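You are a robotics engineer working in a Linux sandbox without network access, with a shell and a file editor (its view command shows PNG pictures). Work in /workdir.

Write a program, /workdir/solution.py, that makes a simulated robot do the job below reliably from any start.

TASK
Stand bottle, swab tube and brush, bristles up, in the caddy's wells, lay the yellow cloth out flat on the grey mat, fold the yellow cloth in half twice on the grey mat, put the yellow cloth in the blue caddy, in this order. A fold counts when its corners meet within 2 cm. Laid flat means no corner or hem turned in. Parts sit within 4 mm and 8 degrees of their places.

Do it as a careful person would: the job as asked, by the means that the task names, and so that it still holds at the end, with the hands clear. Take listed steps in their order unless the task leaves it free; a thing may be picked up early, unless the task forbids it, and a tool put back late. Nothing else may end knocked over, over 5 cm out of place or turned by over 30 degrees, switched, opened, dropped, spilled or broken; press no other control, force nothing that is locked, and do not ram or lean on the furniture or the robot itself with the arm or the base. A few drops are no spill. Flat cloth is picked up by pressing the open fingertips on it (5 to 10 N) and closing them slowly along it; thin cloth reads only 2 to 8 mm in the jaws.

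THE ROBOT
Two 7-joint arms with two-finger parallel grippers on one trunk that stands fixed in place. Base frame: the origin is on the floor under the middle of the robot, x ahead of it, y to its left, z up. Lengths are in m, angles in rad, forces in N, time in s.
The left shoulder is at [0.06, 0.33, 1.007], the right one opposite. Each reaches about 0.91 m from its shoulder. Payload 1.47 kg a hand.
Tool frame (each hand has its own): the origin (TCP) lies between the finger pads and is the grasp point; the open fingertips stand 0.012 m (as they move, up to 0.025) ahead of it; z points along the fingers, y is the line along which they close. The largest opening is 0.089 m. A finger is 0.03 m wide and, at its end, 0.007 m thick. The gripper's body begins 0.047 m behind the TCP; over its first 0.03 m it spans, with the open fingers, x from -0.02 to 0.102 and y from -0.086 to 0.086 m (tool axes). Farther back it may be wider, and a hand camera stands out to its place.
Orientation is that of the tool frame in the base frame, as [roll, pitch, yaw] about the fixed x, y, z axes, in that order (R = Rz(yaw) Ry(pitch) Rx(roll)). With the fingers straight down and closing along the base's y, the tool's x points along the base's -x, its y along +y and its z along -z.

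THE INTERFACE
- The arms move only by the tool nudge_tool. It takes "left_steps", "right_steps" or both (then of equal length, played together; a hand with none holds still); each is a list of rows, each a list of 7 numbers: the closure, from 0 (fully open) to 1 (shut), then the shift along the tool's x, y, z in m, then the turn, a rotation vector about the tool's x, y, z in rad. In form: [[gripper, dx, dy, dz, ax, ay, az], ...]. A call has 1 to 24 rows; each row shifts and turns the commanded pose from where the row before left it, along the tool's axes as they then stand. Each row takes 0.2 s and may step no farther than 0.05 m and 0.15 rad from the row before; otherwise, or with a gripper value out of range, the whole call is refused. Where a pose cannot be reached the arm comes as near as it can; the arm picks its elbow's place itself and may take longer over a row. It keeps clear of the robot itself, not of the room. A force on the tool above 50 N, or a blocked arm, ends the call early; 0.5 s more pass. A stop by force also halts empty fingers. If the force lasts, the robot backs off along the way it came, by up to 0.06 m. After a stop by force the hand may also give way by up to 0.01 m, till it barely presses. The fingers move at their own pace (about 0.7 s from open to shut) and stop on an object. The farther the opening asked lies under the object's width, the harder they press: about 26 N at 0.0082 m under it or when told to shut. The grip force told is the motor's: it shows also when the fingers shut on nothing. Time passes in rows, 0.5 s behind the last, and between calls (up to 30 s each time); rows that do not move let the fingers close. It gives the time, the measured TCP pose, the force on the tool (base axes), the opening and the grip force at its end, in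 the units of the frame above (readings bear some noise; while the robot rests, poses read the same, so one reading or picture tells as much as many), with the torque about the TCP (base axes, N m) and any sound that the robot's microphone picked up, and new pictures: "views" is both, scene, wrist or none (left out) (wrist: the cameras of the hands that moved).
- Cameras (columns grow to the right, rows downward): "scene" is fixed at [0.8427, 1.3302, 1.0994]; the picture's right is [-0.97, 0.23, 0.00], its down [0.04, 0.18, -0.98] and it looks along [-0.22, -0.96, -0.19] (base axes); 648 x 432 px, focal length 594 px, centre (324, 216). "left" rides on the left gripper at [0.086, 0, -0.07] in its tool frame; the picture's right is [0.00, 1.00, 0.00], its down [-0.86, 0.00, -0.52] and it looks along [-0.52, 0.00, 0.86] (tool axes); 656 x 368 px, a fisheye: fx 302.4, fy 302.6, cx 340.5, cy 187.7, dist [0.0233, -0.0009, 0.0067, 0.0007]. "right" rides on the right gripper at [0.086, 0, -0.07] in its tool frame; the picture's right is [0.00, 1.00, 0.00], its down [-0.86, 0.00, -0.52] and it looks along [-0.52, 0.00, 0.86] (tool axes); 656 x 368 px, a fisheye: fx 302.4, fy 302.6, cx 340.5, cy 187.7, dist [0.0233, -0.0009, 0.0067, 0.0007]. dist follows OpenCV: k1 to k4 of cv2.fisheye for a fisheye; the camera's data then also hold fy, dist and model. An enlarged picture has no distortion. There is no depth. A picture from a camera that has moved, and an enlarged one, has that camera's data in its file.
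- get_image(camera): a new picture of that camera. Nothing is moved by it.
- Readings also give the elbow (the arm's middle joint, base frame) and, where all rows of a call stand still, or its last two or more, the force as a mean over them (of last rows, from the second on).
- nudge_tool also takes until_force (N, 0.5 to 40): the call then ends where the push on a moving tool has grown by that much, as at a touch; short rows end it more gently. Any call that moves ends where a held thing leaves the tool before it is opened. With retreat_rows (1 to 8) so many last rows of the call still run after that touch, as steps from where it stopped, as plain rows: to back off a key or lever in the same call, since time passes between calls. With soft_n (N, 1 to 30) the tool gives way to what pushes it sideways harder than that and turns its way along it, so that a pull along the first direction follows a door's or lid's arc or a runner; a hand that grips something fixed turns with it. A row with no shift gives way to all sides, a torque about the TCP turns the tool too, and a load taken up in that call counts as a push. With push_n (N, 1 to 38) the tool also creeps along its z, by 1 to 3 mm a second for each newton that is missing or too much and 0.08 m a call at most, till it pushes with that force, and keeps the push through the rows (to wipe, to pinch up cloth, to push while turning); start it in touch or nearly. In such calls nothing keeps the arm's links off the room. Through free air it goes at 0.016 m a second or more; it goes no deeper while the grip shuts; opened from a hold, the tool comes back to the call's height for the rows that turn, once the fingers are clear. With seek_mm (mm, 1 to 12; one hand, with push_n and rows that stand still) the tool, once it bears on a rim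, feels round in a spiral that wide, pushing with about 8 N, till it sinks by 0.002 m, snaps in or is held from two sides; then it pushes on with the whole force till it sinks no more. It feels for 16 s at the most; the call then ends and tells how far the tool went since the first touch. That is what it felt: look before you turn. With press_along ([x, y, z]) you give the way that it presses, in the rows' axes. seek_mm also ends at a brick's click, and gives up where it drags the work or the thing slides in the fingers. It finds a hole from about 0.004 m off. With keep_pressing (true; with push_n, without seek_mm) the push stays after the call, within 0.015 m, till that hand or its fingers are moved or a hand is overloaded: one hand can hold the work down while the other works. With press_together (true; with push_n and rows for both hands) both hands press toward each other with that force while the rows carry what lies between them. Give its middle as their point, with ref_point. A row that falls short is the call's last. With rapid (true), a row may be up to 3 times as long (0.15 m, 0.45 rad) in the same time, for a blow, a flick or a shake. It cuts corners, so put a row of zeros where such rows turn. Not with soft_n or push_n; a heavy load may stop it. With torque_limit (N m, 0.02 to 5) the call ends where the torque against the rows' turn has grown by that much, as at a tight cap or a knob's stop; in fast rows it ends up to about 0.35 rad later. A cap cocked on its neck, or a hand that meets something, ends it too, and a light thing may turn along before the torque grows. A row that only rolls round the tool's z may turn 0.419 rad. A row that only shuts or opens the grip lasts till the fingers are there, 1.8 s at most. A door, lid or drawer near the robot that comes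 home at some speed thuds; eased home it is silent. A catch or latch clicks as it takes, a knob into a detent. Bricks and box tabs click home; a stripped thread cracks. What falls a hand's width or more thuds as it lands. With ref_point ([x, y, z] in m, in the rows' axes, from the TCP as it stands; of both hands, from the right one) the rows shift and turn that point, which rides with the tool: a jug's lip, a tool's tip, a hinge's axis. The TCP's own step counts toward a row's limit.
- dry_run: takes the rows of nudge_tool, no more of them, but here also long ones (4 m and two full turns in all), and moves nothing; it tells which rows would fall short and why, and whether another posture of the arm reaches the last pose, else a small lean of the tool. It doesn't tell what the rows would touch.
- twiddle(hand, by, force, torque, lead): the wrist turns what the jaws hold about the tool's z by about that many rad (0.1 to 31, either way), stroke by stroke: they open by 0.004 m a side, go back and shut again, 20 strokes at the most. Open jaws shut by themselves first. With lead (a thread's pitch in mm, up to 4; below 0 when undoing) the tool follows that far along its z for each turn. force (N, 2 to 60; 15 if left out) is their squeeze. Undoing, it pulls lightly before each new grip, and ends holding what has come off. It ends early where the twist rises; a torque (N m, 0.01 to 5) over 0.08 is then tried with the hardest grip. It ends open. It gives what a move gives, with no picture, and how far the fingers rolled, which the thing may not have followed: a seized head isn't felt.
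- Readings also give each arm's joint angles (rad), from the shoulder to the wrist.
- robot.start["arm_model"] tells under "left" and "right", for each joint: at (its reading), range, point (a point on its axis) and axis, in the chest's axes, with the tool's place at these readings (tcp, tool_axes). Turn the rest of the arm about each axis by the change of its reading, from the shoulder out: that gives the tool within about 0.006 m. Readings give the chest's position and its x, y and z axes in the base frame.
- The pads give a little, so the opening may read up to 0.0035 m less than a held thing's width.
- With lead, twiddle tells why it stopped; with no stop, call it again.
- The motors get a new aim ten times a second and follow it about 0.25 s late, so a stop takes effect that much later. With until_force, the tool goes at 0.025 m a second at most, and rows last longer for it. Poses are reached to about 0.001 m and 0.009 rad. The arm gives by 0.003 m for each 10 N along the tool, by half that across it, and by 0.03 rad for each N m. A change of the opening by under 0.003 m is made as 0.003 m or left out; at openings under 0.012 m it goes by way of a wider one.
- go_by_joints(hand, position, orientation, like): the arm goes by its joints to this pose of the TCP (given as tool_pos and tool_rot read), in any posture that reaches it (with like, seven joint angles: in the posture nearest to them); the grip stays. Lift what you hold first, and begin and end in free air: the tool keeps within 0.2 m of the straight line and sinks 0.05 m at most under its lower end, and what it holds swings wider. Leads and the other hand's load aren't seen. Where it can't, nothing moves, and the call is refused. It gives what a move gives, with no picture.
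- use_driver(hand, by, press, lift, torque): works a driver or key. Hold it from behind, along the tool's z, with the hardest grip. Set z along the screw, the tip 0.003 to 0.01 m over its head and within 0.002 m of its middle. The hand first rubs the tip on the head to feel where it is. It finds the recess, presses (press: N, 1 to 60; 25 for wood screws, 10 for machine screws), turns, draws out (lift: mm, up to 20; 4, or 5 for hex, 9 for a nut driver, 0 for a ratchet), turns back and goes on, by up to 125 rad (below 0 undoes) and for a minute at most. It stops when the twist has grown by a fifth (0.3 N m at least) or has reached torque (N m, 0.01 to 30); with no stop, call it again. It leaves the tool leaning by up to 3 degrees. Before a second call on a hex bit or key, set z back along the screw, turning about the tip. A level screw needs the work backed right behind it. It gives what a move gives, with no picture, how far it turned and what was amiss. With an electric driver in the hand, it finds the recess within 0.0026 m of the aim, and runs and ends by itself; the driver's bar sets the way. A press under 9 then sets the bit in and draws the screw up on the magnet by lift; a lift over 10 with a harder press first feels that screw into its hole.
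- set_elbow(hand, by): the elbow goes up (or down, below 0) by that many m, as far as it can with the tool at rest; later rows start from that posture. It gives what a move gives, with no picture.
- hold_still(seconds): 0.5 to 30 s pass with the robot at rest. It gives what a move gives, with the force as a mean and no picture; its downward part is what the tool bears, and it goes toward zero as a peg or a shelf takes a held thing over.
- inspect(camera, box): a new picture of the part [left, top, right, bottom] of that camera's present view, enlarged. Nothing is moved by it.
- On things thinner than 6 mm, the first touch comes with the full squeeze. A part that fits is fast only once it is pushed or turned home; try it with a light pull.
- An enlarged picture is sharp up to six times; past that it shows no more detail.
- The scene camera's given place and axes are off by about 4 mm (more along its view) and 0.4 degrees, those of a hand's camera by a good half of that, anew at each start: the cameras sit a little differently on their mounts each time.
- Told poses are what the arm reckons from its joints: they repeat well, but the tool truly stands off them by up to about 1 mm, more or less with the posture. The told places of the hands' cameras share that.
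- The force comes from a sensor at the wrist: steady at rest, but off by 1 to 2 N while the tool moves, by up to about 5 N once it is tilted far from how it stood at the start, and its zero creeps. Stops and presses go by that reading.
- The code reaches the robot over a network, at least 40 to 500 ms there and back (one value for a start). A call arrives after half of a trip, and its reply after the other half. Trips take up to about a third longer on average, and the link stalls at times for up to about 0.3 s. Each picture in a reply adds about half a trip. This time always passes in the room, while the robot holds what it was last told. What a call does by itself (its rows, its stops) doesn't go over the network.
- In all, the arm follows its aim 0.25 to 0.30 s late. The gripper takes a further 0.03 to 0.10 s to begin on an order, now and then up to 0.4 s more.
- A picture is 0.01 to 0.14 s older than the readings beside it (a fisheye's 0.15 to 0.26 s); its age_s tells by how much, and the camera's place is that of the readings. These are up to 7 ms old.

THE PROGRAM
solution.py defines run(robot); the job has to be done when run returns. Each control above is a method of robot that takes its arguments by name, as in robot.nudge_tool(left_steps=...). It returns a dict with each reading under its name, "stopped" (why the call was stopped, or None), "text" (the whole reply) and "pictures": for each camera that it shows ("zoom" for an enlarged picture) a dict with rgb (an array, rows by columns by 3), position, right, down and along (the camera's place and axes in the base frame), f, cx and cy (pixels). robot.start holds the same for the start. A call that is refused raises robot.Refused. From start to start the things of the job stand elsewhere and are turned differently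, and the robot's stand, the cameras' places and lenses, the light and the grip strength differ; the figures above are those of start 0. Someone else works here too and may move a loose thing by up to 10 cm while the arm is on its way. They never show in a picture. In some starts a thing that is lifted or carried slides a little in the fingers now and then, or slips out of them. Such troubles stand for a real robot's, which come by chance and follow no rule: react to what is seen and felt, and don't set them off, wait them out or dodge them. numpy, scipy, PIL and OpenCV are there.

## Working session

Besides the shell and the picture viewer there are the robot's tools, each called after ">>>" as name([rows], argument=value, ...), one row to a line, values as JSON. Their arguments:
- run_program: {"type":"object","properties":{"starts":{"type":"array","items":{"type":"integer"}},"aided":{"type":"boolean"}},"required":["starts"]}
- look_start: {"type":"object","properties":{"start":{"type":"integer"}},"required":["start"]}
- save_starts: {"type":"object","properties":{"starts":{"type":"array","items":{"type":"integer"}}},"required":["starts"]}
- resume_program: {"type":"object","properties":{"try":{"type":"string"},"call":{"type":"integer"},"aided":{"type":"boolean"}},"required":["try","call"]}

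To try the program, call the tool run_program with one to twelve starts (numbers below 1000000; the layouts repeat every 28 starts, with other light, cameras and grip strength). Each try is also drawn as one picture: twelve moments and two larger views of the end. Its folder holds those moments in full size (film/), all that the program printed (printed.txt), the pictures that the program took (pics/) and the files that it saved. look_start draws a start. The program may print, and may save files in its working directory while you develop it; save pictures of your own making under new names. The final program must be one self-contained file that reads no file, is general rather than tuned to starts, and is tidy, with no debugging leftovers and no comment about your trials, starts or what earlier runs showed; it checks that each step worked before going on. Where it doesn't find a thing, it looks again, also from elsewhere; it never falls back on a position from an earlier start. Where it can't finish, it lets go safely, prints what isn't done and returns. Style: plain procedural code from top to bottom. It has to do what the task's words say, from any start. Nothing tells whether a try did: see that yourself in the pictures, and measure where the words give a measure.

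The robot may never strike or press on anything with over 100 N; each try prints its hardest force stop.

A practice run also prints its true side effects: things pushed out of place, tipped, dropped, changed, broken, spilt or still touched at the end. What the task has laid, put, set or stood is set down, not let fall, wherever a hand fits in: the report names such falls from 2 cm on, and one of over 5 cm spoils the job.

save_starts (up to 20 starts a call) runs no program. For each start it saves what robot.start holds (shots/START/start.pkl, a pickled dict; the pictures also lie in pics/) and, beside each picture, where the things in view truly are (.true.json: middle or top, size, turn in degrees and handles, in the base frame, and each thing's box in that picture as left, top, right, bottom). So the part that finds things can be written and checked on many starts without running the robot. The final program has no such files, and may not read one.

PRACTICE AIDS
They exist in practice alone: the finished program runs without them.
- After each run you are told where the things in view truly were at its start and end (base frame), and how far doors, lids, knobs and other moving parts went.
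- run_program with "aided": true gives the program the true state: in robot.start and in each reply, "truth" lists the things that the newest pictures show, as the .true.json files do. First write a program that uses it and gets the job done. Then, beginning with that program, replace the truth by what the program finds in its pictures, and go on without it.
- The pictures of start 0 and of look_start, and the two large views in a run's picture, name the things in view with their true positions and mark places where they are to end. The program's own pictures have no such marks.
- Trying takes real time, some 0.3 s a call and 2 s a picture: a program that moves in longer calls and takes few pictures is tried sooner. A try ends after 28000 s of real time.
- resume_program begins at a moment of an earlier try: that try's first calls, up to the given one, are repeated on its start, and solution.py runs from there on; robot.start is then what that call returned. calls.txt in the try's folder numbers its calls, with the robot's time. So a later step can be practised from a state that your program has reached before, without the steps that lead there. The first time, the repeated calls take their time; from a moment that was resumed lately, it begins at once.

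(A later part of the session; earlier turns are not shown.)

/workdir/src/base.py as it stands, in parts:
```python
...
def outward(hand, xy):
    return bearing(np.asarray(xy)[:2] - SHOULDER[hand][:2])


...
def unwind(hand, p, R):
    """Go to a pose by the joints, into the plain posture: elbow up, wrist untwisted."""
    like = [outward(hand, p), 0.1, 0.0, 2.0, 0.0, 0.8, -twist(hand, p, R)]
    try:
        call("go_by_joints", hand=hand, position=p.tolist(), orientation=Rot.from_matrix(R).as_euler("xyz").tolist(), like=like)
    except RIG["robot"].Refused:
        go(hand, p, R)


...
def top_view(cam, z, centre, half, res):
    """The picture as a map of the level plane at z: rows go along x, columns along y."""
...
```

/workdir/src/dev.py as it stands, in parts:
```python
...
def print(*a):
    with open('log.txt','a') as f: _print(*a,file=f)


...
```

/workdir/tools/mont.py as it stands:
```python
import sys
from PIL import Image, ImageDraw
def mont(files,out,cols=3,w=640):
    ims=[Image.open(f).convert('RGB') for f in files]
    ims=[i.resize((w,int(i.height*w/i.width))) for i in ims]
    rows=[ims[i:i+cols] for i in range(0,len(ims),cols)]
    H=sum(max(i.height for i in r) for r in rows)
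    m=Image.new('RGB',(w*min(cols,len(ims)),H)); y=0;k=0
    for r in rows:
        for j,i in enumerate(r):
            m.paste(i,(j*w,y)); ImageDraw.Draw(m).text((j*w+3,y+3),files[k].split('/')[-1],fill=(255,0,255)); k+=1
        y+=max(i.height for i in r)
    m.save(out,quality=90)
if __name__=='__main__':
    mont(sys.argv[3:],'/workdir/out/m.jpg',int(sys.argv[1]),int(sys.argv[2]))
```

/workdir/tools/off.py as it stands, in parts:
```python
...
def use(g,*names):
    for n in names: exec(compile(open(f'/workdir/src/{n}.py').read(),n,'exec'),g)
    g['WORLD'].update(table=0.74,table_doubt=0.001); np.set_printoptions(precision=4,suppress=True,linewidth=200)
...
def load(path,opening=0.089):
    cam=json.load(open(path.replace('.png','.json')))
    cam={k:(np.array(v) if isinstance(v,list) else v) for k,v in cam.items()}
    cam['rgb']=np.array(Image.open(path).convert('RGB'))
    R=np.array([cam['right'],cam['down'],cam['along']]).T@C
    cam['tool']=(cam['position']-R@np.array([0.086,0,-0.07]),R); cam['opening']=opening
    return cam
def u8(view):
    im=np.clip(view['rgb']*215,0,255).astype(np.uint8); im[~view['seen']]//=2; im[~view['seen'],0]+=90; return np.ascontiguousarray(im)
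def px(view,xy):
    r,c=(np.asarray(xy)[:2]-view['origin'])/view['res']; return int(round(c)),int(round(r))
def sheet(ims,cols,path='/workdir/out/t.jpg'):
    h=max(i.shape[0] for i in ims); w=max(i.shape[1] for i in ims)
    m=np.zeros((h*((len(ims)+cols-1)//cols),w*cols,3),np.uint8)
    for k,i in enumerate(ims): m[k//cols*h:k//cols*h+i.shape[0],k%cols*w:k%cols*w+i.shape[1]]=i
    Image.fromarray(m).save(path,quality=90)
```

```bash
cd /workdir; cat src/items.py
```

```text
# ---------------------------------------------------------------- bottle, swab tube and brush

# All lengths run from the foot. mark: the middle of the coloured part; hold: where the fingers take it.
ITEMS = {
    "bottle": {"well": 0, "radius": 0.02, "length": 0.101, "colour": "red", "mark": 0.093, "mark_radius": 0.0106, "hold": 0.066, "back": -0.25},
    "swab tube": {"well": 1, "radius": 0.0135, "length": 0.088, "colour": "green", "mark": 0.07, "mark_radius": 0.0127, "hold": 0.066, "back": -0.2},
    "brush": {"well": 2, "radius": 0.0075, "length": 0.128, "colour": "brown", "mark": 0.118, "mark_radius": 0.0065, "hold": 0.079, "back": 0.0},
}
HANDLE = 0.094  # the length of the brush's black handle
WELL_DEPTH = 0.037
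CLEAR = 0.022  # the room kept under a carried thing


def floor_at(xy):
    """The height of what a thing rests on there: the mat, the tray or the bench."""
    mat = WORLD["mat"]
    if max(abs((xy[:2] - mat[:2]) @ toward(mat[2] + a)) for a in (0, np.pi / 2)) < MAT / 2:
        return WORLD["table"] + 0.002
    return WORLD["table"] + (0.004 if norm(xy[:2] - tray()[0]) < 0.12 else 0.0)


def standing(foot):
    return {"foot": foot, "axis": UP, "stands": True}


def lying(name, foot, way):
    return {"foot": vec(foot, floor_at(foot) + ITEMS[name]["radius"]), "axis": vec(way, 0), "stands": False}


def middle_of(name, item):
    return (item["foot"] + item["axis"] * ITEMS[name]["length"] / 2)[:2]


def see_brush(cam, centre, half, res):
    """The lying brush: a small brown tuft with a dark, straight handle leading away from it."""
    view = top_view(cam, floor_at(centre) + 0.0075, centre, half, res)
    shade = cv2.GaussianBlur(np.log(view["rgb"].max(2) + 0.03), (0, 0), 0.0006 / res)
    mark, best = ITEMS["brush"]["mark"], (0.12, None)
    along = np.linspace(0.008, HANDLE - 0.008, 14)[:, None] - mark

    def darkness(tuft, angles, gap):
        way, side = toward(angles).T[:, None], toward(angles + np.pi / 2).T[:, None]
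        line = tuft + along * way
        steps = [sample(view, shade, line + k * (0.0075 + gap) * side) - sample(view, shade, line + k * (0.0075 - gap) * side) for k in (-1, 1)]
        return (np.clip(np.minimum(*steps), -0.2, 0.5) * sample(view, view["seen"], line) * (line[..., 0] > WORLD["edge"] - 0.02)).mean(-1)

    for patch in patches(view, opened(view, coloured(view, "brown") & ~coloured(view, "cloth"), 0.005), 0.00009)[:25]:
        points = places(view, patch)
        if np.ptp(points, axis=0).max() > 0.05 or points[:, 0].mean() < WORLD["edge"]:
            continue
        tuft, angles = points.mean(0), np.linspace(-np.pi, np.pi, 180)
        angle = angles[np.argmax(darkness(tuft, angles, 0.005))]
        angles = angle + np.linspace(-0.12, 0.12, 25)
        for at in tuft + np.outer(np.linspace(-0.005, 0.005, 11), toward(angle + np.pi / 2)):
            score = darkness(at, angles, 0.004) + darkness(at, angles, 0.002)
            if score.max() / 2 > best[0]:
                way = toward(angles[np.argmax(score)])
                best = (score.max() / 2, lying("brush", at - mark * way, way))
    return best[1]


def see_mark(cam, name, centre, half, res, foot_z):
    """Where the coloured part of a standing thing is and how wide it looks, as a share of its true width."""
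    spec = ITEMS[name]
    view = top_view(cam, foot_z + spec["mark"], centre, half, res)
    found = patches(view, opened(view, coloured(view, spec["colour"]), 0.003), 0.6 * spec["mark_radius"] ** 2)
    if not found:
        return None, 0
    first = places(view, found[0]).mean(0)
    mask = np.any([m for m in found if norm(places(view, m).mean(0) - first) < 0.05], 0)
    top = (cam["position"][2] - foot_z - spec["length"]) / (cam["position"][2] - view["z"])
    return places(view, mask).mean(0), ndimage.distance_transform_edt(ndimage.binary_fill_holes(mask)).max() * res * top / spec["mark_radius"]


def see_fallen(cam, name, centre):
    """A bottle or tube that lies on its side: the coloured part gives its place, the outline its direction."""
    spec = ITEMS[name]
    view = top_view(cam, floor_at(centre) + spec["radius"], centre, 0.16, 0.0007)
    found = patches(view, opened(view, coloured(view, spec["colour"]), 0.003), 0.00012)
    if not found:
        return None
    marks = [places(view, m).mean(0) for m in found[:2]]
    if name == "swab tube" and len(marks) == 2:
        way = unit(marks[1] - marks[0])
        return lying(name, marks[1] - 0.082 * way, way)
    shade = cv2.GaussianBlur(np.log(view["rgb"].mean(2) + 0.03), (0, 0), 1)
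    s = np.linspace(0.008, spec["mark"] - 0.025, 20)[:, None]
    scores = []
    angles = np.linspace(0, 2 * np.pi, 180, endpoint=False)
    for a in angles:
        line, side = marks[0] + (s - spec["mark"]) * toward(a), toward(a + np.pi / 2)
        steps = [sample(view, shade, line + k * (spec["radius"] + 0.002) * side) - sample(view, shade, line + k * (spec["radius"] - 0.002) * side)
                 for k in (-1, 1)]
        scores.append(sum(np.sqrt(np.median(np.abs(step))) for step in steps))
    way = toward(angles[np.argmax(ndimage.gaussian_filter1d(scores, 1.5, mode="wrap"))])
    return lying(name, marks[0] - spec["mark"] * way, way)


def glimpse(cam, name):
    """A thing's rough pose from a wide view, or None."""
    if name == "brush":
        return see_brush(cam, *BENCH, 0.0015)
    xy, _ = see_mark(cam, name, *BENCH, 0.0015, WORLD["table"])
    return None if xy is None else standing(vec(xy, floor_at(xy)))


def note_obstacles(cam):
    """Remember what stands about in this view, as (x, y, radius, top) posts."""
    for name in ITEMS:
        item = glimpse(cam, name)
        if item is not None and name not in WORLD["done"]:
            WORLD["things"][name] = item
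    view = top_view(cam, WORLD["table"] + 0.01, *BENCH, 0.012)
    cloth = patches(view, coloured(view, "yellow"), 0.004)
    if cloth:
        depth = ndimage.distance_transform_edt(cloth[0])[cloth[0]] * view["res"]
        WORLD["heap"] = np.column_stack([places(view, cloth[0]), np.full(len(depth), 0.006), WORLD["table"] + np.minimum(0.06, 1.5 * depth)])


def obstacles(name):
    posts = [np.array([[0, 0, 0, 0.0]]), WORLD["heap"]]
    for key, item in WORLD["things"].items():
        spec = ITEMS[key]
        for s in [] if key == name else np.linspace(0, spec["length"], 1 if item["stands"] else 9):
            top = item["foot"][2] + (spec["length"] if item["stands"] else spec["radius"])
            posts.append([vec((item["foot"] + s * item["axis"])[:2], spec["radius"], top)])
    middle, ahead = tray()
    side = ahead[::-1] * [-1, 1]
    for t in np.linspace(-1, 1, 15):
        for a, b in ((t, -1), (t, 1), (-1, t), (1, t), (1.25, t), (1.5, t)):
            posts.append([vec(middle + 0.106 * (a * ahead + b * side), 0.004, WORLD["table"] + BLOCK)])
    return np.vstack(posts)


def hand_points(opening):
    """Points on the outside of the fingers, the gripper's body and its camera, in the tool frame."""
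    half = opening / 2
    body = [[x, side * y, z] for side in (-1, 1) for x in (-0.015, 0, 0.015)
            for y, z in ((half, 0.024), (half + 0.008, 0.024), (half + 0.012, 0), (half + 0.025, -0.025), (half + 0.042, -0.047))]
    body += [[x, y, -0.047] for x in (0.03, 0.065, 0.102) for y in (-0.02, 0.02)]
    return np.array(body + [[-0.04, y, -0.09] for y in (-0.05, 0, 0.05)])


def clearance(p, R, opening, posts):
    """The least gap between the open hand and the posts."""
    points = p + hand_points(opening) @ R.T
    beside = np.linalg.norm(points[:, None, :2] - posts[:, :2], axis=2) - posts[:, 2]
    return float(np.maximum(beside, points[:, None, 2] - posts[:, 3]).min())


def grip_pose(name, item, heading, tilt):
    spec, R = ITEMS[name], lean(heading, tilt)
    spot = item["foot"] + spec["hold"] * item["axis"]
    if item["stands"]:
        return spot - 0.006 * R[:, 2], R
    low = floor_at(spot) + max(0.0012, spec["radius"] - 0.012)
    return vec((spot - 0.02 * R[:, 2])[:2], low + tip_drop(R, 2 * spec["radius"])), R


def choose_grip(hand, name, item, upright):
    """The best way for a hand to take a thing, as (heading, tilt), or None. upright: it is to go into its well."""
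    spec, out = ITEMS[name], outward(hand, item["foot"])
    if item["stands"]:
        turns = np.linspace(-0.7, 0.7, 5) if upright else np.linspace(-1.6, 1.6, 17)
        ways = [(out + t, tilt) for t in turns for tilt in ([LOOK_TILT] if upright else [LOOK_TILT, 0.25, 0, 0.8])]
    elif upright:
        ways = [(bearing(item["axis"]), spec["back"])] if -1.3 < wrap(bearing(item["axis"]) - out) < -0.7 and item.get("laid") else []
    else:
        ways = [(bearing(item["axis"]), tilt) for tilt in (0, 0.3, 0.6)]
        if abs(wrap(ways[0][0] - out)) > 2.3:
            ways = [(heading + np.pi, tilt) for heading, tilt in ways]
    posts, best = obstacles(name), (-np.inf, None)
    for heading, tilt in ways:
        p, R = grip_pose(name, item, heading, tilt)
        room = clearance(p, R, 2 * spec["radius"] + 0.024, posts)
        turn = abs(wrap(heading - out))
        score = min(room, 0.02) - 0.002 * turn * (1 + 2 * tilt) - 0.002 * abs(tilt - (LOOK_TILT if item["stands"] else 0))
        if min(spare_reach(hand, p, R), spare_reach(hand, p + 0.05 * UP, R)) > 0.008 and turn < 2.5 and score > best[0]:
            best = (score, (heading, tilt))
    return best[1]


def look_at_item(hand, name, item):
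    """Look down on a thing from close by till it is under the camera; None if it is not there."""
    spec = ITEMS[name]
    xy = middle_of(name, item)
    for _ in range(4):
        cam = look(hand, xy, 0.27)
        below = cam["position"][:2]
        item = see_brush(cam, xy, 0.2, 0.0006) if name == "brush" else None
        if item is None:
            at, size = see_mark(cam, name, xy, 0.07 if name == "brush" else 0.16, 0.0005, floor_at(xy))
            if at is None or name == "brush" and not 0.75 < size < 1.6:
                return None
            item = standing(vec(at, floor_at(at))) if size > 0.82 or name == "brush" else see_fallen(cam, name, at)
            if size > 1.2:
                item["foot"][2] = WORLD["table"] + BLOCK
        if item is None:
            return None
        moved, xy = norm(middle_of(name, item) - xy), middle_of(name, item)
        if norm(xy - below) < 0.025 or moved < 0.004:
            WORLD["things"][name] = item
            return item
    return None


def worker_for(xy):
    return min(HANDS, key=lambda h: norm(xy - SHOULDER[h][:2]) - (0.08 if h == "right" else 0))


def find_item(name):
    """Look for a thing where it was last known, then all over the bench."""
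    item = known = WORLD["things"].pop(name, None)
    views = [(hand, *v) for pair in zip(*map(survey_poses, HANDS)) for hand, v in zip(HANDS, pair)]
    for view in [None, *views]:
        if view is not None:
            note_obstacles(look(*view))
            item = WORLD["things"].pop(name, None)
        if item is not None:
            item = look_at_item(worker_for(middle_of(name, item)), name, item)
            if item is not None:
                item["laid"] = known is not None and known.get("laid") and norm(item["foot"] - known["foot"]) < 0.03
                return item
    raise Trouble(f"the {name} was not found")


def holds(hand):
    return width(hand) > 0.008


def take(hand, name, item, heading, tilt):
    """Grip a thing and lift it a little; returns its foot and axis in the tool frame, or None."""
    spec = ITEMS[name]
    p, R = grip_pose(name, item, heading, tilt)
    make_room(hand, p)
    GRIP[hand] = closure(2 * spec["radius"] + 0.024)
    rise = spec["length"] - spec["hold"] + 0.04 if item["stands"] else 2 * spec["radius"] + 0.025
    travel(hand, p + rise * UP, R, over=0.15, rest=2)
    cam = picture(hand)
    if item["stands"]:
        at, _ = see_mark(cam, name, item["foot"], 0.05, 0.0005, item["foot"][2])
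        there = at is not None and norm(at - item["foot"][:2]) < 0.009
    else:
        mark = item["foot"] + spec["mark"] * item["axis"]
        there = any(coloured(top_view(cam, mark[2] + up, mark, 0.006, 0.0005), spec["colour"]).mean() > 0.2
                    for up in ([0] if item["laid"] else np.arange(0, 0.05, 0.01)))
    if not there:
        print('not there', item)  # DEV
        return None
    if go(hand, p, R, step=0.01, until_force=5) and pose(hand)[0][2] > p[2] + 0.004:
        show('bumped', hand)  # DEV
        shift(hand, rise * UP)
        return None
    if name == "brush" and not item["stands"]:
        shift(hand, -0.008 * UP, step=0.002, until_force=1.5)
    else:
        go(hand, p, R)
    jaws(hand, closure(2 * spec["radius"] + 0.003), rows=2)
    jaws(hand, 1.0, rows=2)
    p, R = pose(hand)
    show('gripped', hand)  # DEV
    if abs(width(hand) - 2 * spec["radius"] + 0.001) > 0.005:
        let_go(hand, name)
        return None
    shift(hand, CLEAR * UP)
    return (item["foot"] - p) @ R * [1, 0, 1], unit(item["axis"] @ R * [1, 0, 1])


def let_go(hand, name):
    jaws(hand, closure(2 * ITEMS[name]["radius"] + 0.018), rows=3)
    R = pose(hand)[1]
    if R[2, 2] > -0.6:
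        shift(hand, -0.05 * R[:, 2], step=0.02)
    go(hand, within_reach(hand, pose(hand)[0] + 0.08 * UP, R), step=0.03)


def carry_way(name, held, start, goal, lane, ramp):
    """Tool poses from start to goal that keep beyond x = lane and just clear of what is on the way, and their cost."""
    spec, posts = ITEMS[name], obstacles(name)
    rim = [held[0] + s * held[1] + spec["radius"] * k * d for s in np.linspace(0, spec["length"], 6) for k in (-1, 1)
           for d in (vec(0, 1, 0), np.cross(held[1], [0, 1, 0]))]
    body = np.vstack([hand_points(2 * spec["radius"]), rim])
    (p0, R0), (p1, R1) = start, goal
    spin = Rot.from_matrix(R0.T @ R1).as_rotvec()
    corners = np.array([p0[:2], *(vec(max(p[0], lane), p0[1] + t * (p1[1] - p0[1])) for p, t in ((p0, ramp), (p1, 0.9))), p1[:2]])
    run = np.cumsum(vec(0, np.linalg.norm(np.diff(corners, axis=0), axis=1) + 1e-6))
    count = int(max(run[-1] / 0.018, norm(spin) / 0.089)) + 1
    upright = (R0 @ held[1])[2] > 0.7
    way, heights = [], []
    for t in np.linspace(0, 1, count + 1):
        xy, R = vec(*(np.interp(t * run[-1], run, corners[:, i]) for i in range(2))), R0 @ rotv(min(t * count * 0.089 / max(norm(spin), 1e-6), 1) * spin if not upright else t * spin)
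        points = body @ R.T + vec(xy, 0)
        near = np.linalg.norm(points[:, None, :2] - posts[:, :2], axis=2) < posts[:, 2] + 0.02
        heights.append((np.where(near, posts[:, 3], WORLD["table"] + 0.002).max(1) + CLEAR - points[:, 2]).max())
        way.append((xy, R))
    heights[-1] = max(heights[-1], p1[2])
    heights = [max(z - 0.012 * max(abs(i - k) - 1, 0) for i, z in enumerate(heights)) for k in range(count + 1)]
    way = [(vec(xy, z), R) for (xy, R), z in zip(way, heights)]
    margin = 0.2 if upright else 0.11
    return way, sum(0.02 + p[2] - min(p0[2], p1[2]) + max(0, WORLD["edge"] + margin - p[0]) for p, R in way)


def carry(hand, name, held, foot, R):
    """Take a held thing to where its foot is at foot, low and away from the bench's edge; False if it got lost."""
    goal = (foot - R @ held[0], R)
    ways = [carry_way(name, held, pose(hand), goal, WORLD["edge"] + lane, ramp) for lane in (0, 0.08, 0.11, 0.15, 0.2) for ramp in (0.1, 0.5)]
    way = min(ways, key=lambda w: w[1] + sum(spare_reach(hand, *at) < 0.005 for at in w[0]))[0]
    make_room(hand, goal[0])
    move({hand: way + [goal]}, step=0.023, turn=0.09, rest=2)
    show('carried', hand)  # DEV
    if holds(hand) and not NOW["stopped"] and norm(pose(hand)[0] - goal[0]) < 0.008:
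        return True
    WORLD["things"][name] = standing(vec(pose(hand)[0][:2], WORLD["table"]))
    if holds(hand):
        set_down(hand, name)
    else:
        shift(hand, 0.08 * UP)
    park(hand, plain=True)
    return False


def set_down(hand, name):
    """Lower a held thing till it bears, then let it go."""
    shift(hand, (WORLD["table"] + 0.015 - pose(hand)[0][2]) * UP, step=0.004, until_force=3)
    show('set down', hand)  # DEV
    let_go(hand, name)


def hand_over_place(hand, name, stands, tilt):
    """A free spot on the mat that both hands reach with ease."""
    posts = obstacles(name)
    spots = [on_mat(x, y) for x in ((0, -0.05, -0.1) if stands else (-0.08, -0.11)) for y in (-0.07, -0.1, -0.02)]
    return max(spots, key=lambda xy: min(0.09, (np.linalg.norm(posts[:, :2] - xy, axis=1) - posts[:, 2]).min())
               + min(0, spare_reach(hand, vec(xy, WORLD["table"] + 0.15), lean(outward(hand, xy), tilt)) - 0.01))


def pass_on(hand, name, item, way):
    """Move a thing to the mat, standing or lying so that the right hand can take it for its well."""
    spec, xy = ITEMS[name], hand_over_place(hand, name, item["stands"], way[1])
    held = take(hand, name, item, *way)
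    if held is None:
        return
    if item["stands"]:
        R = lean(outward(hand, xy), way[1])
        there = standing(vec(xy, floor_at(xy)))
    else:
        aim = outward("right", xy) - 1.0
        if abs(wrap(way[0] - bearing(item["axis"]))) > 1:
            aim = outward(hand, xy) + np.pi / 2
        R = lean(way[0] + aim - bearing(item["axis"]), way[1])
        there = dict(lying(name, xy - (spec["hold"] - 0.01) * toward(aim), toward(aim)), laid=True)
    if carry(hand, name, held, there["foot"] + CLEAR * UP, R):
        set_down(hand, name)
        WORLD["things"][name] = there


def refresh_wells(cam, k):
    """Measure the wells anew from a view of well k; False if that one is not where it was."""
    found = fit_well(cam, WORLD["wells"][k], WELL_RADIUS[k])
    print('well', k, WORLD["wells"][k], found, NOW['right_joint angles'])  # DEV
    if found is not None and norm(found - WORLD["wells"][k]) > 0.002:
        WORLD["wells"] += found - WORLD["wells"][k]
    return found is not None


def lower_into_well(hand, over, R):
    """Feel the held thing into its well, trying beside the aim if it has shifted in the fingers; returns how deep it went."""
    ahead, clear = vec(unit(R[:2, 0] + R[:2, 2]), 0), CLEAR
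    for offset in (0, -0.003, 0.003, -0.006, 0.006):
        go(hand, over + offset * ahead + clear * UP, R, step=0.02, rest=1)
        go(hand, over + offset * ahead - (WELL_DEPTH + 0.005) * UP, R, step=0.004, until_force=3.5)
        depth = over[2] - pose(hand)[0][2]
        show(f'in depth {depth:.4f}', hand)  # DEV
        if depth > 0.008 or not holds(hand):
            break
        clear = 0.006 - depth
        shift(hand, 0.006 * UP)
    return depth


def stand_in_well(name, item, way):
    hand, k = "right", ITEMS[name]["well"]
    held = take(hand, name, item, *way)
    if held is None:
        return
    well, heading = WORLD["wells"][k], outward(hand, WORLD["wells"][k])
    if item["stands"]:
        R, back = lean(heading, way[1]), -0.045 * toward(heading)
    else:
        # Turning it up with the fingers still pointing sideways keeps the wrist above the hand.
        heading -= 0.5
        R, back = lean(heading, way[1] + np.pi / 2), -0.13 * toward(heading) + 0.075 * toward(heading - np.pi / 2)
        if not carry(hand, name, held, vec(middle_of(name, item), item["foot"][2] + CLEAR), lean(way[0], way[1] + np.pi / 2)):
            return
    if not carry(hand, name, held, well + vec(back, CLEAR), R):
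        return
    if not (item["stands"] or NOW[hand + "_joint angles"][5] > 0.3) or not refresh_wells(picture(hand), k):
        put_back(hand, name, item, held, way)
        park(hand, plain=True)
        find_wells_again()
        return
    well = WORLD["wells"][k]
    if not carry(hand, name, held, well + CLEAR * UP, R):
        return
    depth = lower_into_well(hand, well - R @ held[0] - (0 if item["stands"] else 0.0018) * R[:, 2], R)
    if depth > 0.008 or not holds(hand):
        let_go(hand, name)
        WORLD["things"][name] = standing(well - WELL_DEPTH * UP)
    else:
        shift(hand, CLEAR * UP)
        put_back(hand, name, item, (held[0] + min(depth, 0) * held[1], held[1]), way)


def put_back(hand, name, item, held, way):
    """Return a held thing to where it was taken, for a fresh grip."""
    turned = (vec(middle_of(name, item), item["foot"][2] + CLEAR), lean(way[0], way[1] + np.pi / 2))
    if (item["stands"] or carry(hand, name, held, *turned)) and carry(hand, name, held, item["foot"] + CLEAR * UP, lean(*way)):
        set_down(hand, name)
        WORLD["things"][name] = item


def in_well(name):
    """Look whether a thing stands in its well, top up and all the way down."""
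    spec = ITEMS[name]
    foot = WORLD["wells"][spec["well"]] - WELL_DEPTH * UP
    cam = look("right", foot, 0.29)
    at, size = see_mark(cam, name, foot, 0.04, 0.0004, foot[2])
    print('in well?', name, at, size, foot)  # DEV
    return at is not None and norm(at - foot[:2]) < 0.009 and 0.75 < size < (1.5 if name == "brush" else 1.15)


def near_its_well(name, within):
    item = WORLD["things"].get(name)
    return item is not None and item["stands"] and norm((item["foot"] - WORLD["wells"][ITEMS[name]["well"]])[:2]) < within


def put_away(name):
    for _ in range(12):
        item = find_item(name)
        print(name, middle_of(name, item), item["stands"], (truth(name.split()[-1]) or {}).get('centre'))  # DEV
        if near_its_well(name, 0.11):
            find_wells_again()
        hand = worker_for(middle_of(name, item))
        way = choose_grip(hand, name, item, True) if hand == "right" else None
        level = not item["stands"] or len({floor_at(item["foot"] + [0, y, 0]) for y in (-0.02, 0.02)}) == 1
        if way is not None and level and not near_its_well(name, 0.008):
            stand_in_well(name, item, way)
        elif not near_its_well(name, 0.008):
            ways = [(h, choose_grip(h, name, item, False)) for h in (hand, other(hand))]
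            hand, way = next(((h, w) for h, w in ways if w is not None), (None, None))
            if way is None:
                raise Trouble(f"the {name} is out of reach")
            pass_on(hand, name, item, way)
        if near_its_well(name, 0.008) and in_well(name):
            WORLD["done"].append(name)
            return
    raise Trouble(f"the {name} did not go into its well")


def get_ready():
    """Bring the arms into their plain posture and measure the bench, the mat and the caddy."""
    for hand in HANDS:
        unwind(hand, *view_pose(hand, *next(survey_poses(hand))))
    find_mat()
    WORLD["table"] = feel_height("right", on_mat(-0.11, -0.11)) - 0.002
    WORLD["table_doubt"] = 0.0005
    print('table', WORLD["table"], WORLD["mat"], WORLD["edge"])  # DEV
    calibrate_on_wells()
    note_obstacles(look("left", *next(survey_poses("left"))))
```

```bash
cd /workdir; python3 - <<'E'
s=open('src/base.py').read()
s=s.replace('like = [outward(hand, p), 0.1,','like = [outward(hand, p) * (-1 if hand == "left" else 1), 0.1,')
open('src/base.py','w').write(s)
E
grep -n "like =" src/base.py; ls shots | head -40; ls shots/0 shots/0/pics; cat shots/0/pics/000_left.true.json | head -80; ls runs; cat src/e2.py src/e3.py src/e4.py
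```

```text
170:    like = [outward(hand, p) * (-1 if hand == "left" else 1), 0.1, 0.0, 2.0, 0.0, 0.8, -twist(hand, p, R)]
0
1
10
11
12
13
14
15
16
17
18
19
2
20
21
22
23
24
25
26
27
28
29
3
30
31
4
5
6
7
8
9
shots/0:
pics
start.pkl

shots/0/pics:
000_left.json
000_left.png
000_left.true.json
000_right.json
000_right.png
000_right.true.json
000_scene.json
000_scene.png
000_scene.true.json
{"time_s": 0.0, "things": [{"name": "flux cleaner bottle", "centre": [0.562, 0.318, 0.79], "size": [0.04, 0.04, 0.101], "yaw": -102.0, "tilt": 0, "foot_top_z": [0.74, 0.841], "box": [266, 117, 309, 177]}, {"name": "swab tube", "centre": [0.628, 0.515, 0.784], "size": [0.027, 0.027, 0.088], "yaw": -175.0, "tilt": 0, "foot_top_z": [0.74, 0.828], "box": [427, 169, 466, 222]}, {"name": "flux brush", "centre": [0.564, 0.432, 0.747], "size": [0.015, 0.015, 0.128], "yaw": 179.0, "tilt": 90, "foot_top_z": [0.738, 0.757], "box": [331, 128, 432, 143]}, {"name": "yellow cloth", "centre": [0.785, 0.421, 0.758], "corners": [[0.673, 0.517, 0.741], [0.671, 0.43, 0.744], [0.804, 0.332, 0.754], [0.873, 0.43, 0.741]], "top_z": 0.787, "own_corners": [[0.817, 0.442, 0.745], [0.848, 0.362, 0.761], [0.834, 0.355, 0.769], [0.673, 0.517, 0.741]], "lies_open": 0.29, "box": [312, 198, 432, 305]}, {"name": "grey mat", "top": [0.71, 0.08, 0.742], "size": [0.356, 0.356], "yaw": -90.0}, {"name": "blue caddy", "top": [0.647, -0.24, 0.744], "size": [0.208, 0.208], "yaw": -90.0}]}003_start0
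004_start7
005_start7
006_start7
007_start10
007_start2
007_start25
007_start4
008_start0
008_start10
008_start25
008_start4
009_start1
009_start18
009_start2
009_start25
009_start26
009_start3
009_start5
009_start8
010_start1
010_start18
010_start2
010_start8
011_start1
012_start2
013_start2
014_start2
015_start2
016_start2
017_start1
017_start18
017_start2
017_start25
017_start7
017_start8
018_start1
018_start18
018_start2
018_start25
018_start7
018_start8
019_start1
019_start18
019_start2
019_start25
019_start7
019_start8
def pinch(h,p,R,g0,push=7,rows=10):
    go(h,vec(p,0.81),R,grip=g0)
    go(h,vec(p,0.78),R,grip=g0)
    go(h,vec(p,0.745),until_force=3,step=0.004)
    jaws(h,g0,rows=2,push_n=push)
    jaws(h,1,rows=rows,push_n=push); show('pinch',h)
    jaws(h,1,rows=2); show('pinch',h)
def run(robot):
    begin(robot)
    t0=_tm.time()
    swing('right',vec(0.62,-0.05,1.0),lean(1.0,1.2))
    swing('left',vec(0.65,0.45,0.90),lean(0,0)); picture('left'); 
    for ins,roll,g0 in [(0.035,np.pi/2,0.45),(0.04,0,0.45),(0.05,0,0.2)]:
        c=cl('before')
        k=np.array(c['own_corners'][3]); m=np.array(c['centre'])
        d=unit((m-k)[:2]); a=np.arctan2(d[1],d[0])
        p=k[:2]+ins*d
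        pinch('left',p,lean(a,0,-roll),g0); picture('left')
        go('left',vec(p,0.82),step=0.02); show('up','left'); picture('left'); c=cl('up')
        if c['own_corners'][3][2]>0.76: break
    go('left',vec(0.70,0.42,0.98),step=0.03); show('up','left'); picture('scene'); cl('up')
    go('left',vec(0.70,0.40,1.2),lean(0,0.8,-roll),step=0.03); show('up','left'); picture('scene'); cl('up')
    go('left',vec(0.70,0.22,1.2),step=0.02,rest=5); show('up','left'); picture('scene'); picture('right'); cl('up')
    print(_tm.time()-t0)
def run(robot):
    begin(robot)
    t0=_tm.time()
    R0=pose('left')[1]
    go('right',vec(0.50,-0.22,1.0),lean(0.9,1.2))
    for name,R in [('a',lean(-np.pi/2,0)@np.eye(3)),]:
        pass
    base=lean(0,0,-np.pi/2)
    for yaw,dirn in [(np.pi/2,1),(np.pi/2,-1),(0,1)]:
        R=rotv([0,0,-yaw])@base
        y0,y1=(0.05,0.42) if dirn>0 else (0.45,0.08)
        go('left',vec(0.60,y0,1.14),rotv([0,-0.25,0])@R,step=0.03,rest=5); picture('right'); cl('hang')
        move({'left':[(vec(0.62,y0+(y1-y0)*0.15,1.05),R),(vec(0.64,y1,0.785),R)]},step=0.02)
        picture('scene'); picture('right'); cl('laid')
        go('left',vec(0.62,(y0+y1)/2,1.12),rotv([0,-0.25,0])@R,step=0.03)
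    print(_tm.time()-t0)
def hover_cam(h,xy,z,heading,tilt=0.54):
    R=lean(heading,tilt); return vec(xy,z)-R@vec(0.086,0,-0.07),R
def run(robot):
    begin(robot)
    t0=_tm.time()
    T={t['name'].split()[-1]:t for t in robot.start['truth']}
    swing('right',*hover_cam('right',(0.62,-0.1),1.12,0)); picture('right')
    swing('left',*hover_cam('left',(0.60,0.42),1.12,0)); picture('left')
    cy=T['mat']['top'][1]-0.32
    for hd in (-0.9,0,0.9):
        go('right',*hover_cam('right',(0.783,cy),0.95,hd),rest=1); picture('right')
    for n in ('bottle','tube','brush'):
        go('left',*hover_cam('left',T[n]['centre'][:2],1.0,0),rest=1); picture('left')
    cam=robot.start['pictures']['scene']
    for n in ('bottle','tube'):
        u,v=project(cam,T[n]['centre']); zoom('scene',[u-50,v-50,u+50,v+50])
    print(_tm.time()-t0)
```

View /workdir/start0/pics/000_scene.png

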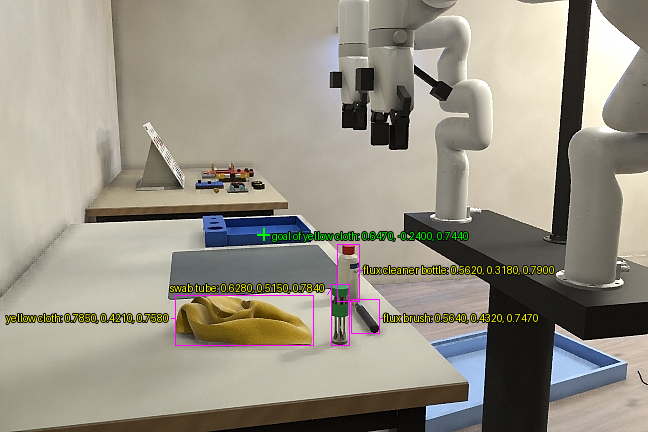

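```bash
cd /workdir; cat > out/a.py <<'E'
import sys; sys.path.insert(0,'tools')
from off import *
use(globals(),'base','bench','items')
ims=[]
for s in range(28):
    try:
        T=[t for t in json.load(open(f'shots/{s}/pics/000_left.true.json'))['things'] if 'cloth' in t['name']][0]
    except Exception as e:
        T=[t for t in json.load(open(f'shots/{s}/pics/000_scene.true.json'))['things'] if 'cloth' in t['name']][0]
    print(s,T['centre'],T['own_corners'],T['lies_open'],T['top_z'])
    cam=load(f'shots/{s}/pics/000_left.png')
    v=top_view(cam,0.745,T['centre'],0.17,0.0014)
    im=u8(v)
    for k,c in enumerate(T['own_corners']):
        cv2.circle(im,px(v,c),3,(255,0,0),-1); cv2.putText(im,str(k),px(v,c),0,0.5,(0,0,255),1)
    ims.append(im)
sheet(ims,7)
E
python3 out/a.py
```

```text
0 [0.785, 0.421, 0.758] [[0.817, 0.442, 0.745], [0.848, 0.362, 0.761], [0.834, 0.355, 0.769], [0.673, 0.517, 0.741]] 0.29 0.787
1 [0.766, 0.458, 0.759] [[0.808, 0.498, 0.741], [0.788, 0.351, 0.741], [0.794, 0.365, 0.743], [0.644, 0.544, 0.741]] 0.33 0.796
2 [0.773, 0.434, 0.76] [[0.787, 0.468, 0.741], [0.857, 0.396, 0.769], [0.834, 0.377, 0.784], [0.643, 0.454, 0.741]] 0.28 0.793
3 [0.779, 0.399, 0.758] [[0.813, 0.425, 0.741], [0.849, 0.359, 0.76], [0.834, 0.333, 0.768], [0.655, 0.467, 0.741]] 0.29 0.785
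4 [0.768, 0.396, 0.759] [[0.775, 0.434, 0.741], [0.858, 0.356, 0.741], [0.829, 0.346, 0.753], [0.631, 0.418, 0.741]] 0.32 0.789
5 [0.767, 0.403, 0.759] [[0.784, 0.443, 0.741], [0.841, 0.381, 0.757], [0.837, 0.345, 0.767], [0.653, 0.42, 0.741]] 0.29 0.787
6 [0.791, 0.406, 0.759] [[0.809, 0.438, 0.741], [0.877, 0.341, 0.745], [0.849, 0.335, 0.763], [0.659, 0.466, 0.741]] 0.32 0.795
7 [0.773, 0.41, 0.759] [[0.795, 0.468, 0.741], [0.843, 0.36, 0.741], [0.84, 0.365, 0.768], [0.649, 0.47, 0.741]] 0.27 0.795
8 [0.743, 0.467, 0.757] [[0.761, 0.498, 0.741], [0.82, 0.436, 0.741], [0.807, 0.422, 0.772], [0.604, 0.513, 0.741]] 0.3 0.789
9 [0.757, 0.437, 0.757] [[0.787, 0.457, 0.741], [0.84, 0.391, 0.741], [0.821, 0.367, 0.744], [0.612, 0.475, 0.741]] 0.32 0.79
10 [0.758, 0.416, 0.758] [[0.783, 0.445, 0.743], [0.829, 0.37, 0.741], [0.82, 0.353, 0.776], [0.625, 0.468, 0.741]] 0.31 0.793
11 [0.774, 0.381, 0.759] [[0.803, 0.418, 0.741], [0.856, 0.328, 0.741], [0.83, 0.313, 0.746], [0.647, 0.42, 0.741]] 0.29 0.794
12 [0.773, 0.393, 0.757] [[0.794, 0.423, 0.741], [0.851, 0.365, 0.741], [0.825, 0.318, 0.752], [0.646, 0.465, 0.741]] 0.31 0.79
13 [0.772, 0.382, 0.758] [[0.809, 0.399, 0.741], [0.841, 0.312, 0.741], [0.821, 0.309, 0.755], [0.645, 0.448, 0.741]] 0.31 0.79
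14 [0.798, 0.386, 0.759] [[0.826, 0.408, 0.741], [0.85, 0.289, 0.741], [0.862, 0.322, 0.741], [0.657, 0.437, 0.741]] 0.33 0.794
15 [0.788, 0.373, 0.755] [[0.828, 0.393, 0.741], [0.864, 0.334, 0.758], [0.84, 0.307, 0.767], [0.66, 0.429, 0.741]] 0.3 0.784
16 [0.804, 0.421, 0.758] [[0.835, 0.461, 0.741], [0.889, 0.349, 0.741], [0.857, 0.342, 0.757], [0.671, 0.48, 0.741]] 0.34 0.79
17 [0.791, 0.38, 0.758] [[0.821, 0.419, 0.741], [0.863, 0.35, 0.759], [0.851, 0.314, 0.761], [0.666, 0.437, 0.741]] 0.3 0.793
18 [0.791, 0.41, 0.757] [[0.809, 0.454, 0.741], [0.878, 0.397, 0.741], [0.861, 0.352, 0.76], [0.651, 0.439, 0.741]] 0.3 0.79
19 [0.752, 0.379, 0.758] [[0.773, 0.412, 0.741], [0.834, 0.347, 0.742], [0.796, 0.315, 0.759], [0.623, 0.445, 0.741]] 0.31 0.793
20 [0.749, 0.373, 0.76] [[0.779, 0.406, 0.741], [0.839, 0.322, 0.759], [0.807, 0.309, 0.748], [0.627, 0.417, 0.741]] 0.28 0.797
21 [0.754, 0.369, 0.758] [[0.78, 0.403, 0.741], [0.832, 0.339, 0.753], [0.798, 0.313, 0.786], [0.642, 0.447, 0.741]] 0.27 0.805
22 [0.779, 0.403, 0.757] [[0.805, 0.424, 0.741], [0.87, 0.33, 0.741], [0.835, 0.332, 0.75], [0.646, 0.465, 0.741]] 0.33 0.786
23 [0.769, 0.402, 0.759] [[0.804, 0.424, 0.741], [0.843, 0.36, 0.757], [0.829, 0.351, 0.785], [0.643, 0.467, 0.741]] 0.28 0.792
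24 [0.753, 0.368, 0.757] [[0.784, 0.403, 0.742], [0.826, 0.334, 0.758], [0.806, 0.304, 0.763], [0.622, 0.431, 0.741]] 0.32 0.79
25 [0.749, 0.443, 0.756] [[0.778, 0.458, 0.743], [0.824, 0.393, 0.749], [0.794, 0.364, 0.777], [0.623, 0.519, 0.741]] 0.33 0.788
26 [0.723, 0.397, 0.756] [[0.773, 0.429, 0.741], [0.76, 0.319, 0.748], [0.754, 0.293, 0.741], [0.608, 0.445, 0.741]] 0.36 0.792
27 [0.762, 0.438, 0.76] [[0.78, 0.469, 0.741], [0.833, 0.387, 0.741], [0.82, 0.386, 0.777], [0.636, 0.482, 0.741]] 0.26 0.796
```

View /workdir/out/t.jpg

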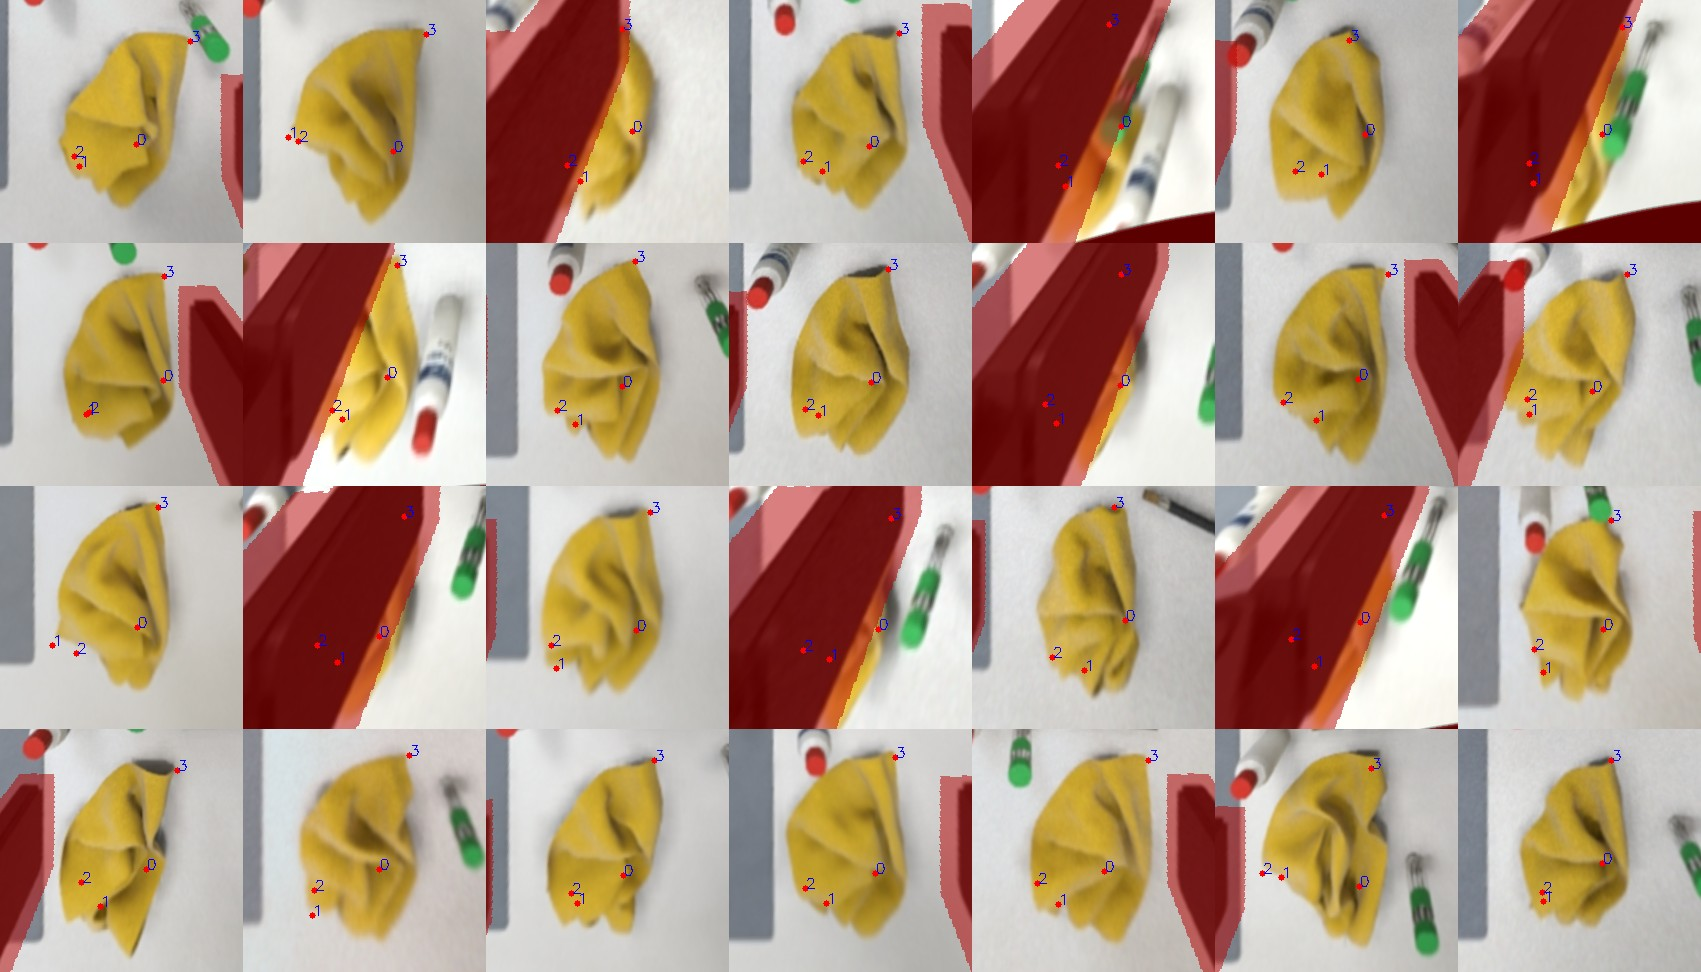

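```bash
cd /workdir; ls runs/005_start7/pics runs/006_start7/pics | head -80; cat runs/005_start7/printed.txt | cut -c1-250; cat runs/006_start7/printed.txt | cut -c1-250
```

```text
runs/005_start7/pics:
000_left.json
000_left.png
000_right.json
000_right.png
000_scene.json
000_scene.png
004_left.json
004_left.png
013_left.json
013_left.png
015_left.json
015_left.png
018_scene.json
018_scene.png
020_scene.json
020_scene.png
022_scene.json
022_scene.png
023_right.json
023_right.png

runs/006_start7/pics:
025_right.json
025_right.png
029_right.json
029_right.png
033_scene.json
033_scene.png
034_right.json
034_right.png
038_right.json
038_right.png
042_scene.json
042_scene.png
043_right.json
043_right.png
047_right.json
047_right.png
051_scene.json
051_scene.png
052_right.json
052_right.png
    before own [[0.795,0.468,0.741],[0.843,0.36,0.741],[0.84,0.365,0.768],[0.649,0.47,0.741]] open 0.27 top 0.795 
[24.3] pinch stop=None | l p=[0.6834 0.455  0.7667] w=0.0032 gf=7.6 F=[ 0.8 -0.5  6.8]
[25.5] pinch stop=None | l p=[0.6834 0.455  0.7667] w=0.0032 gf=7.2 F=[ 0.8 -0.6  6.9]
[27.4] up stop=None | l p=[0.6786 0.4548 0.8138] w=0.0032 gf=7.6 F=[ 0.2 -0.1 -0.2]
    up own [[0.795,0.469,0.741],[0.843,0.36,0.741],[0.835,0.361,0.774],[0.678,0.47,0.769]] open 0.25 top 0.809 
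[29.9] up stop=None | l p=[0.6995 0.4205 0.98  ] w=0.0032 gf=7.2 F=[-0.1  0.1 -0.1]
    up own [[0.735,0.503,0.741],[0.826,0.343,0.767],[0.732,0.363,0.755],[0.696,0.437,0.937]] open 0.26 top 0.974 
[32.8] up stop=None | l p=[0.7005 0.4004 1.1992] w=0.0032 gf=6.9 F=[ 0.  -0.8 -0.7]
    up own [[0.673,0.434,0.951],[0.734,0.372,0.842],[0.733,0.338,0.972],[0.718,0.411,1.161]] open 0.15 top 1.195 
[37.0] up stop=None | l p=[0.7014 0.2213 1.2001] w=0.0032 gf=6.9 F=[-0.1 -1.  -0.1]
    up own [[0.669,0.252,0.952],[0.732,0.187,0.843],[0.739,0.158,0.972],[0.719,0.231,1.161]] open 0.14 top 1.195 
114.41921877861023
    hang own [[0.655,0.129,0.899],[0.591,0.021,0.769],[0.553,0.0,0.903],[0.624,0.06,1.101]] open 0.15 top 1.134 
    laid own [[0.69,0.19,0.743],[0.594,0.099,0.743],[0.545,0.214,0.743],[0.656,0.426,0.741]] open 0.43 top 0.779 
    hang own [[0.659,0.513,0.897],[0.601,0.409,0.77],[0.553,0.372,0.907],[0.624,0.459,1.102]] open 0.14 top 1.135 
    laid own [[0.719,0.297,0.747],[0.612,0.349,0.741],[0.562,0.291,0.741],[0.657,0.098,0.752]] open 0.39 top 0.785 
    hang own [[0.552,0.082,0.883],[0.618,0.058,0.785],[0.649,-0.059,0.92],[0.6,0.063,1.096]] open 0.14 top 1.132 
    laid own [[0.593,0.282,0.741],[0.657,0.104,0.743],[0.661,0.187,0.747],[0.632,0.431,0.744]] open 0.39 top 0.78 
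220.4231152534485
```

```bash
cd /workdir; python3 tools/mont.py 3 560 runs/005_start7/pics/0{04_left,13_left,15_left,20_scene,22_scene,23_right}.png runs/006_start7/pics/0{29_right,34_right,38_right,43_right,47_right,52_right}.png
```

```text
(no output)
```

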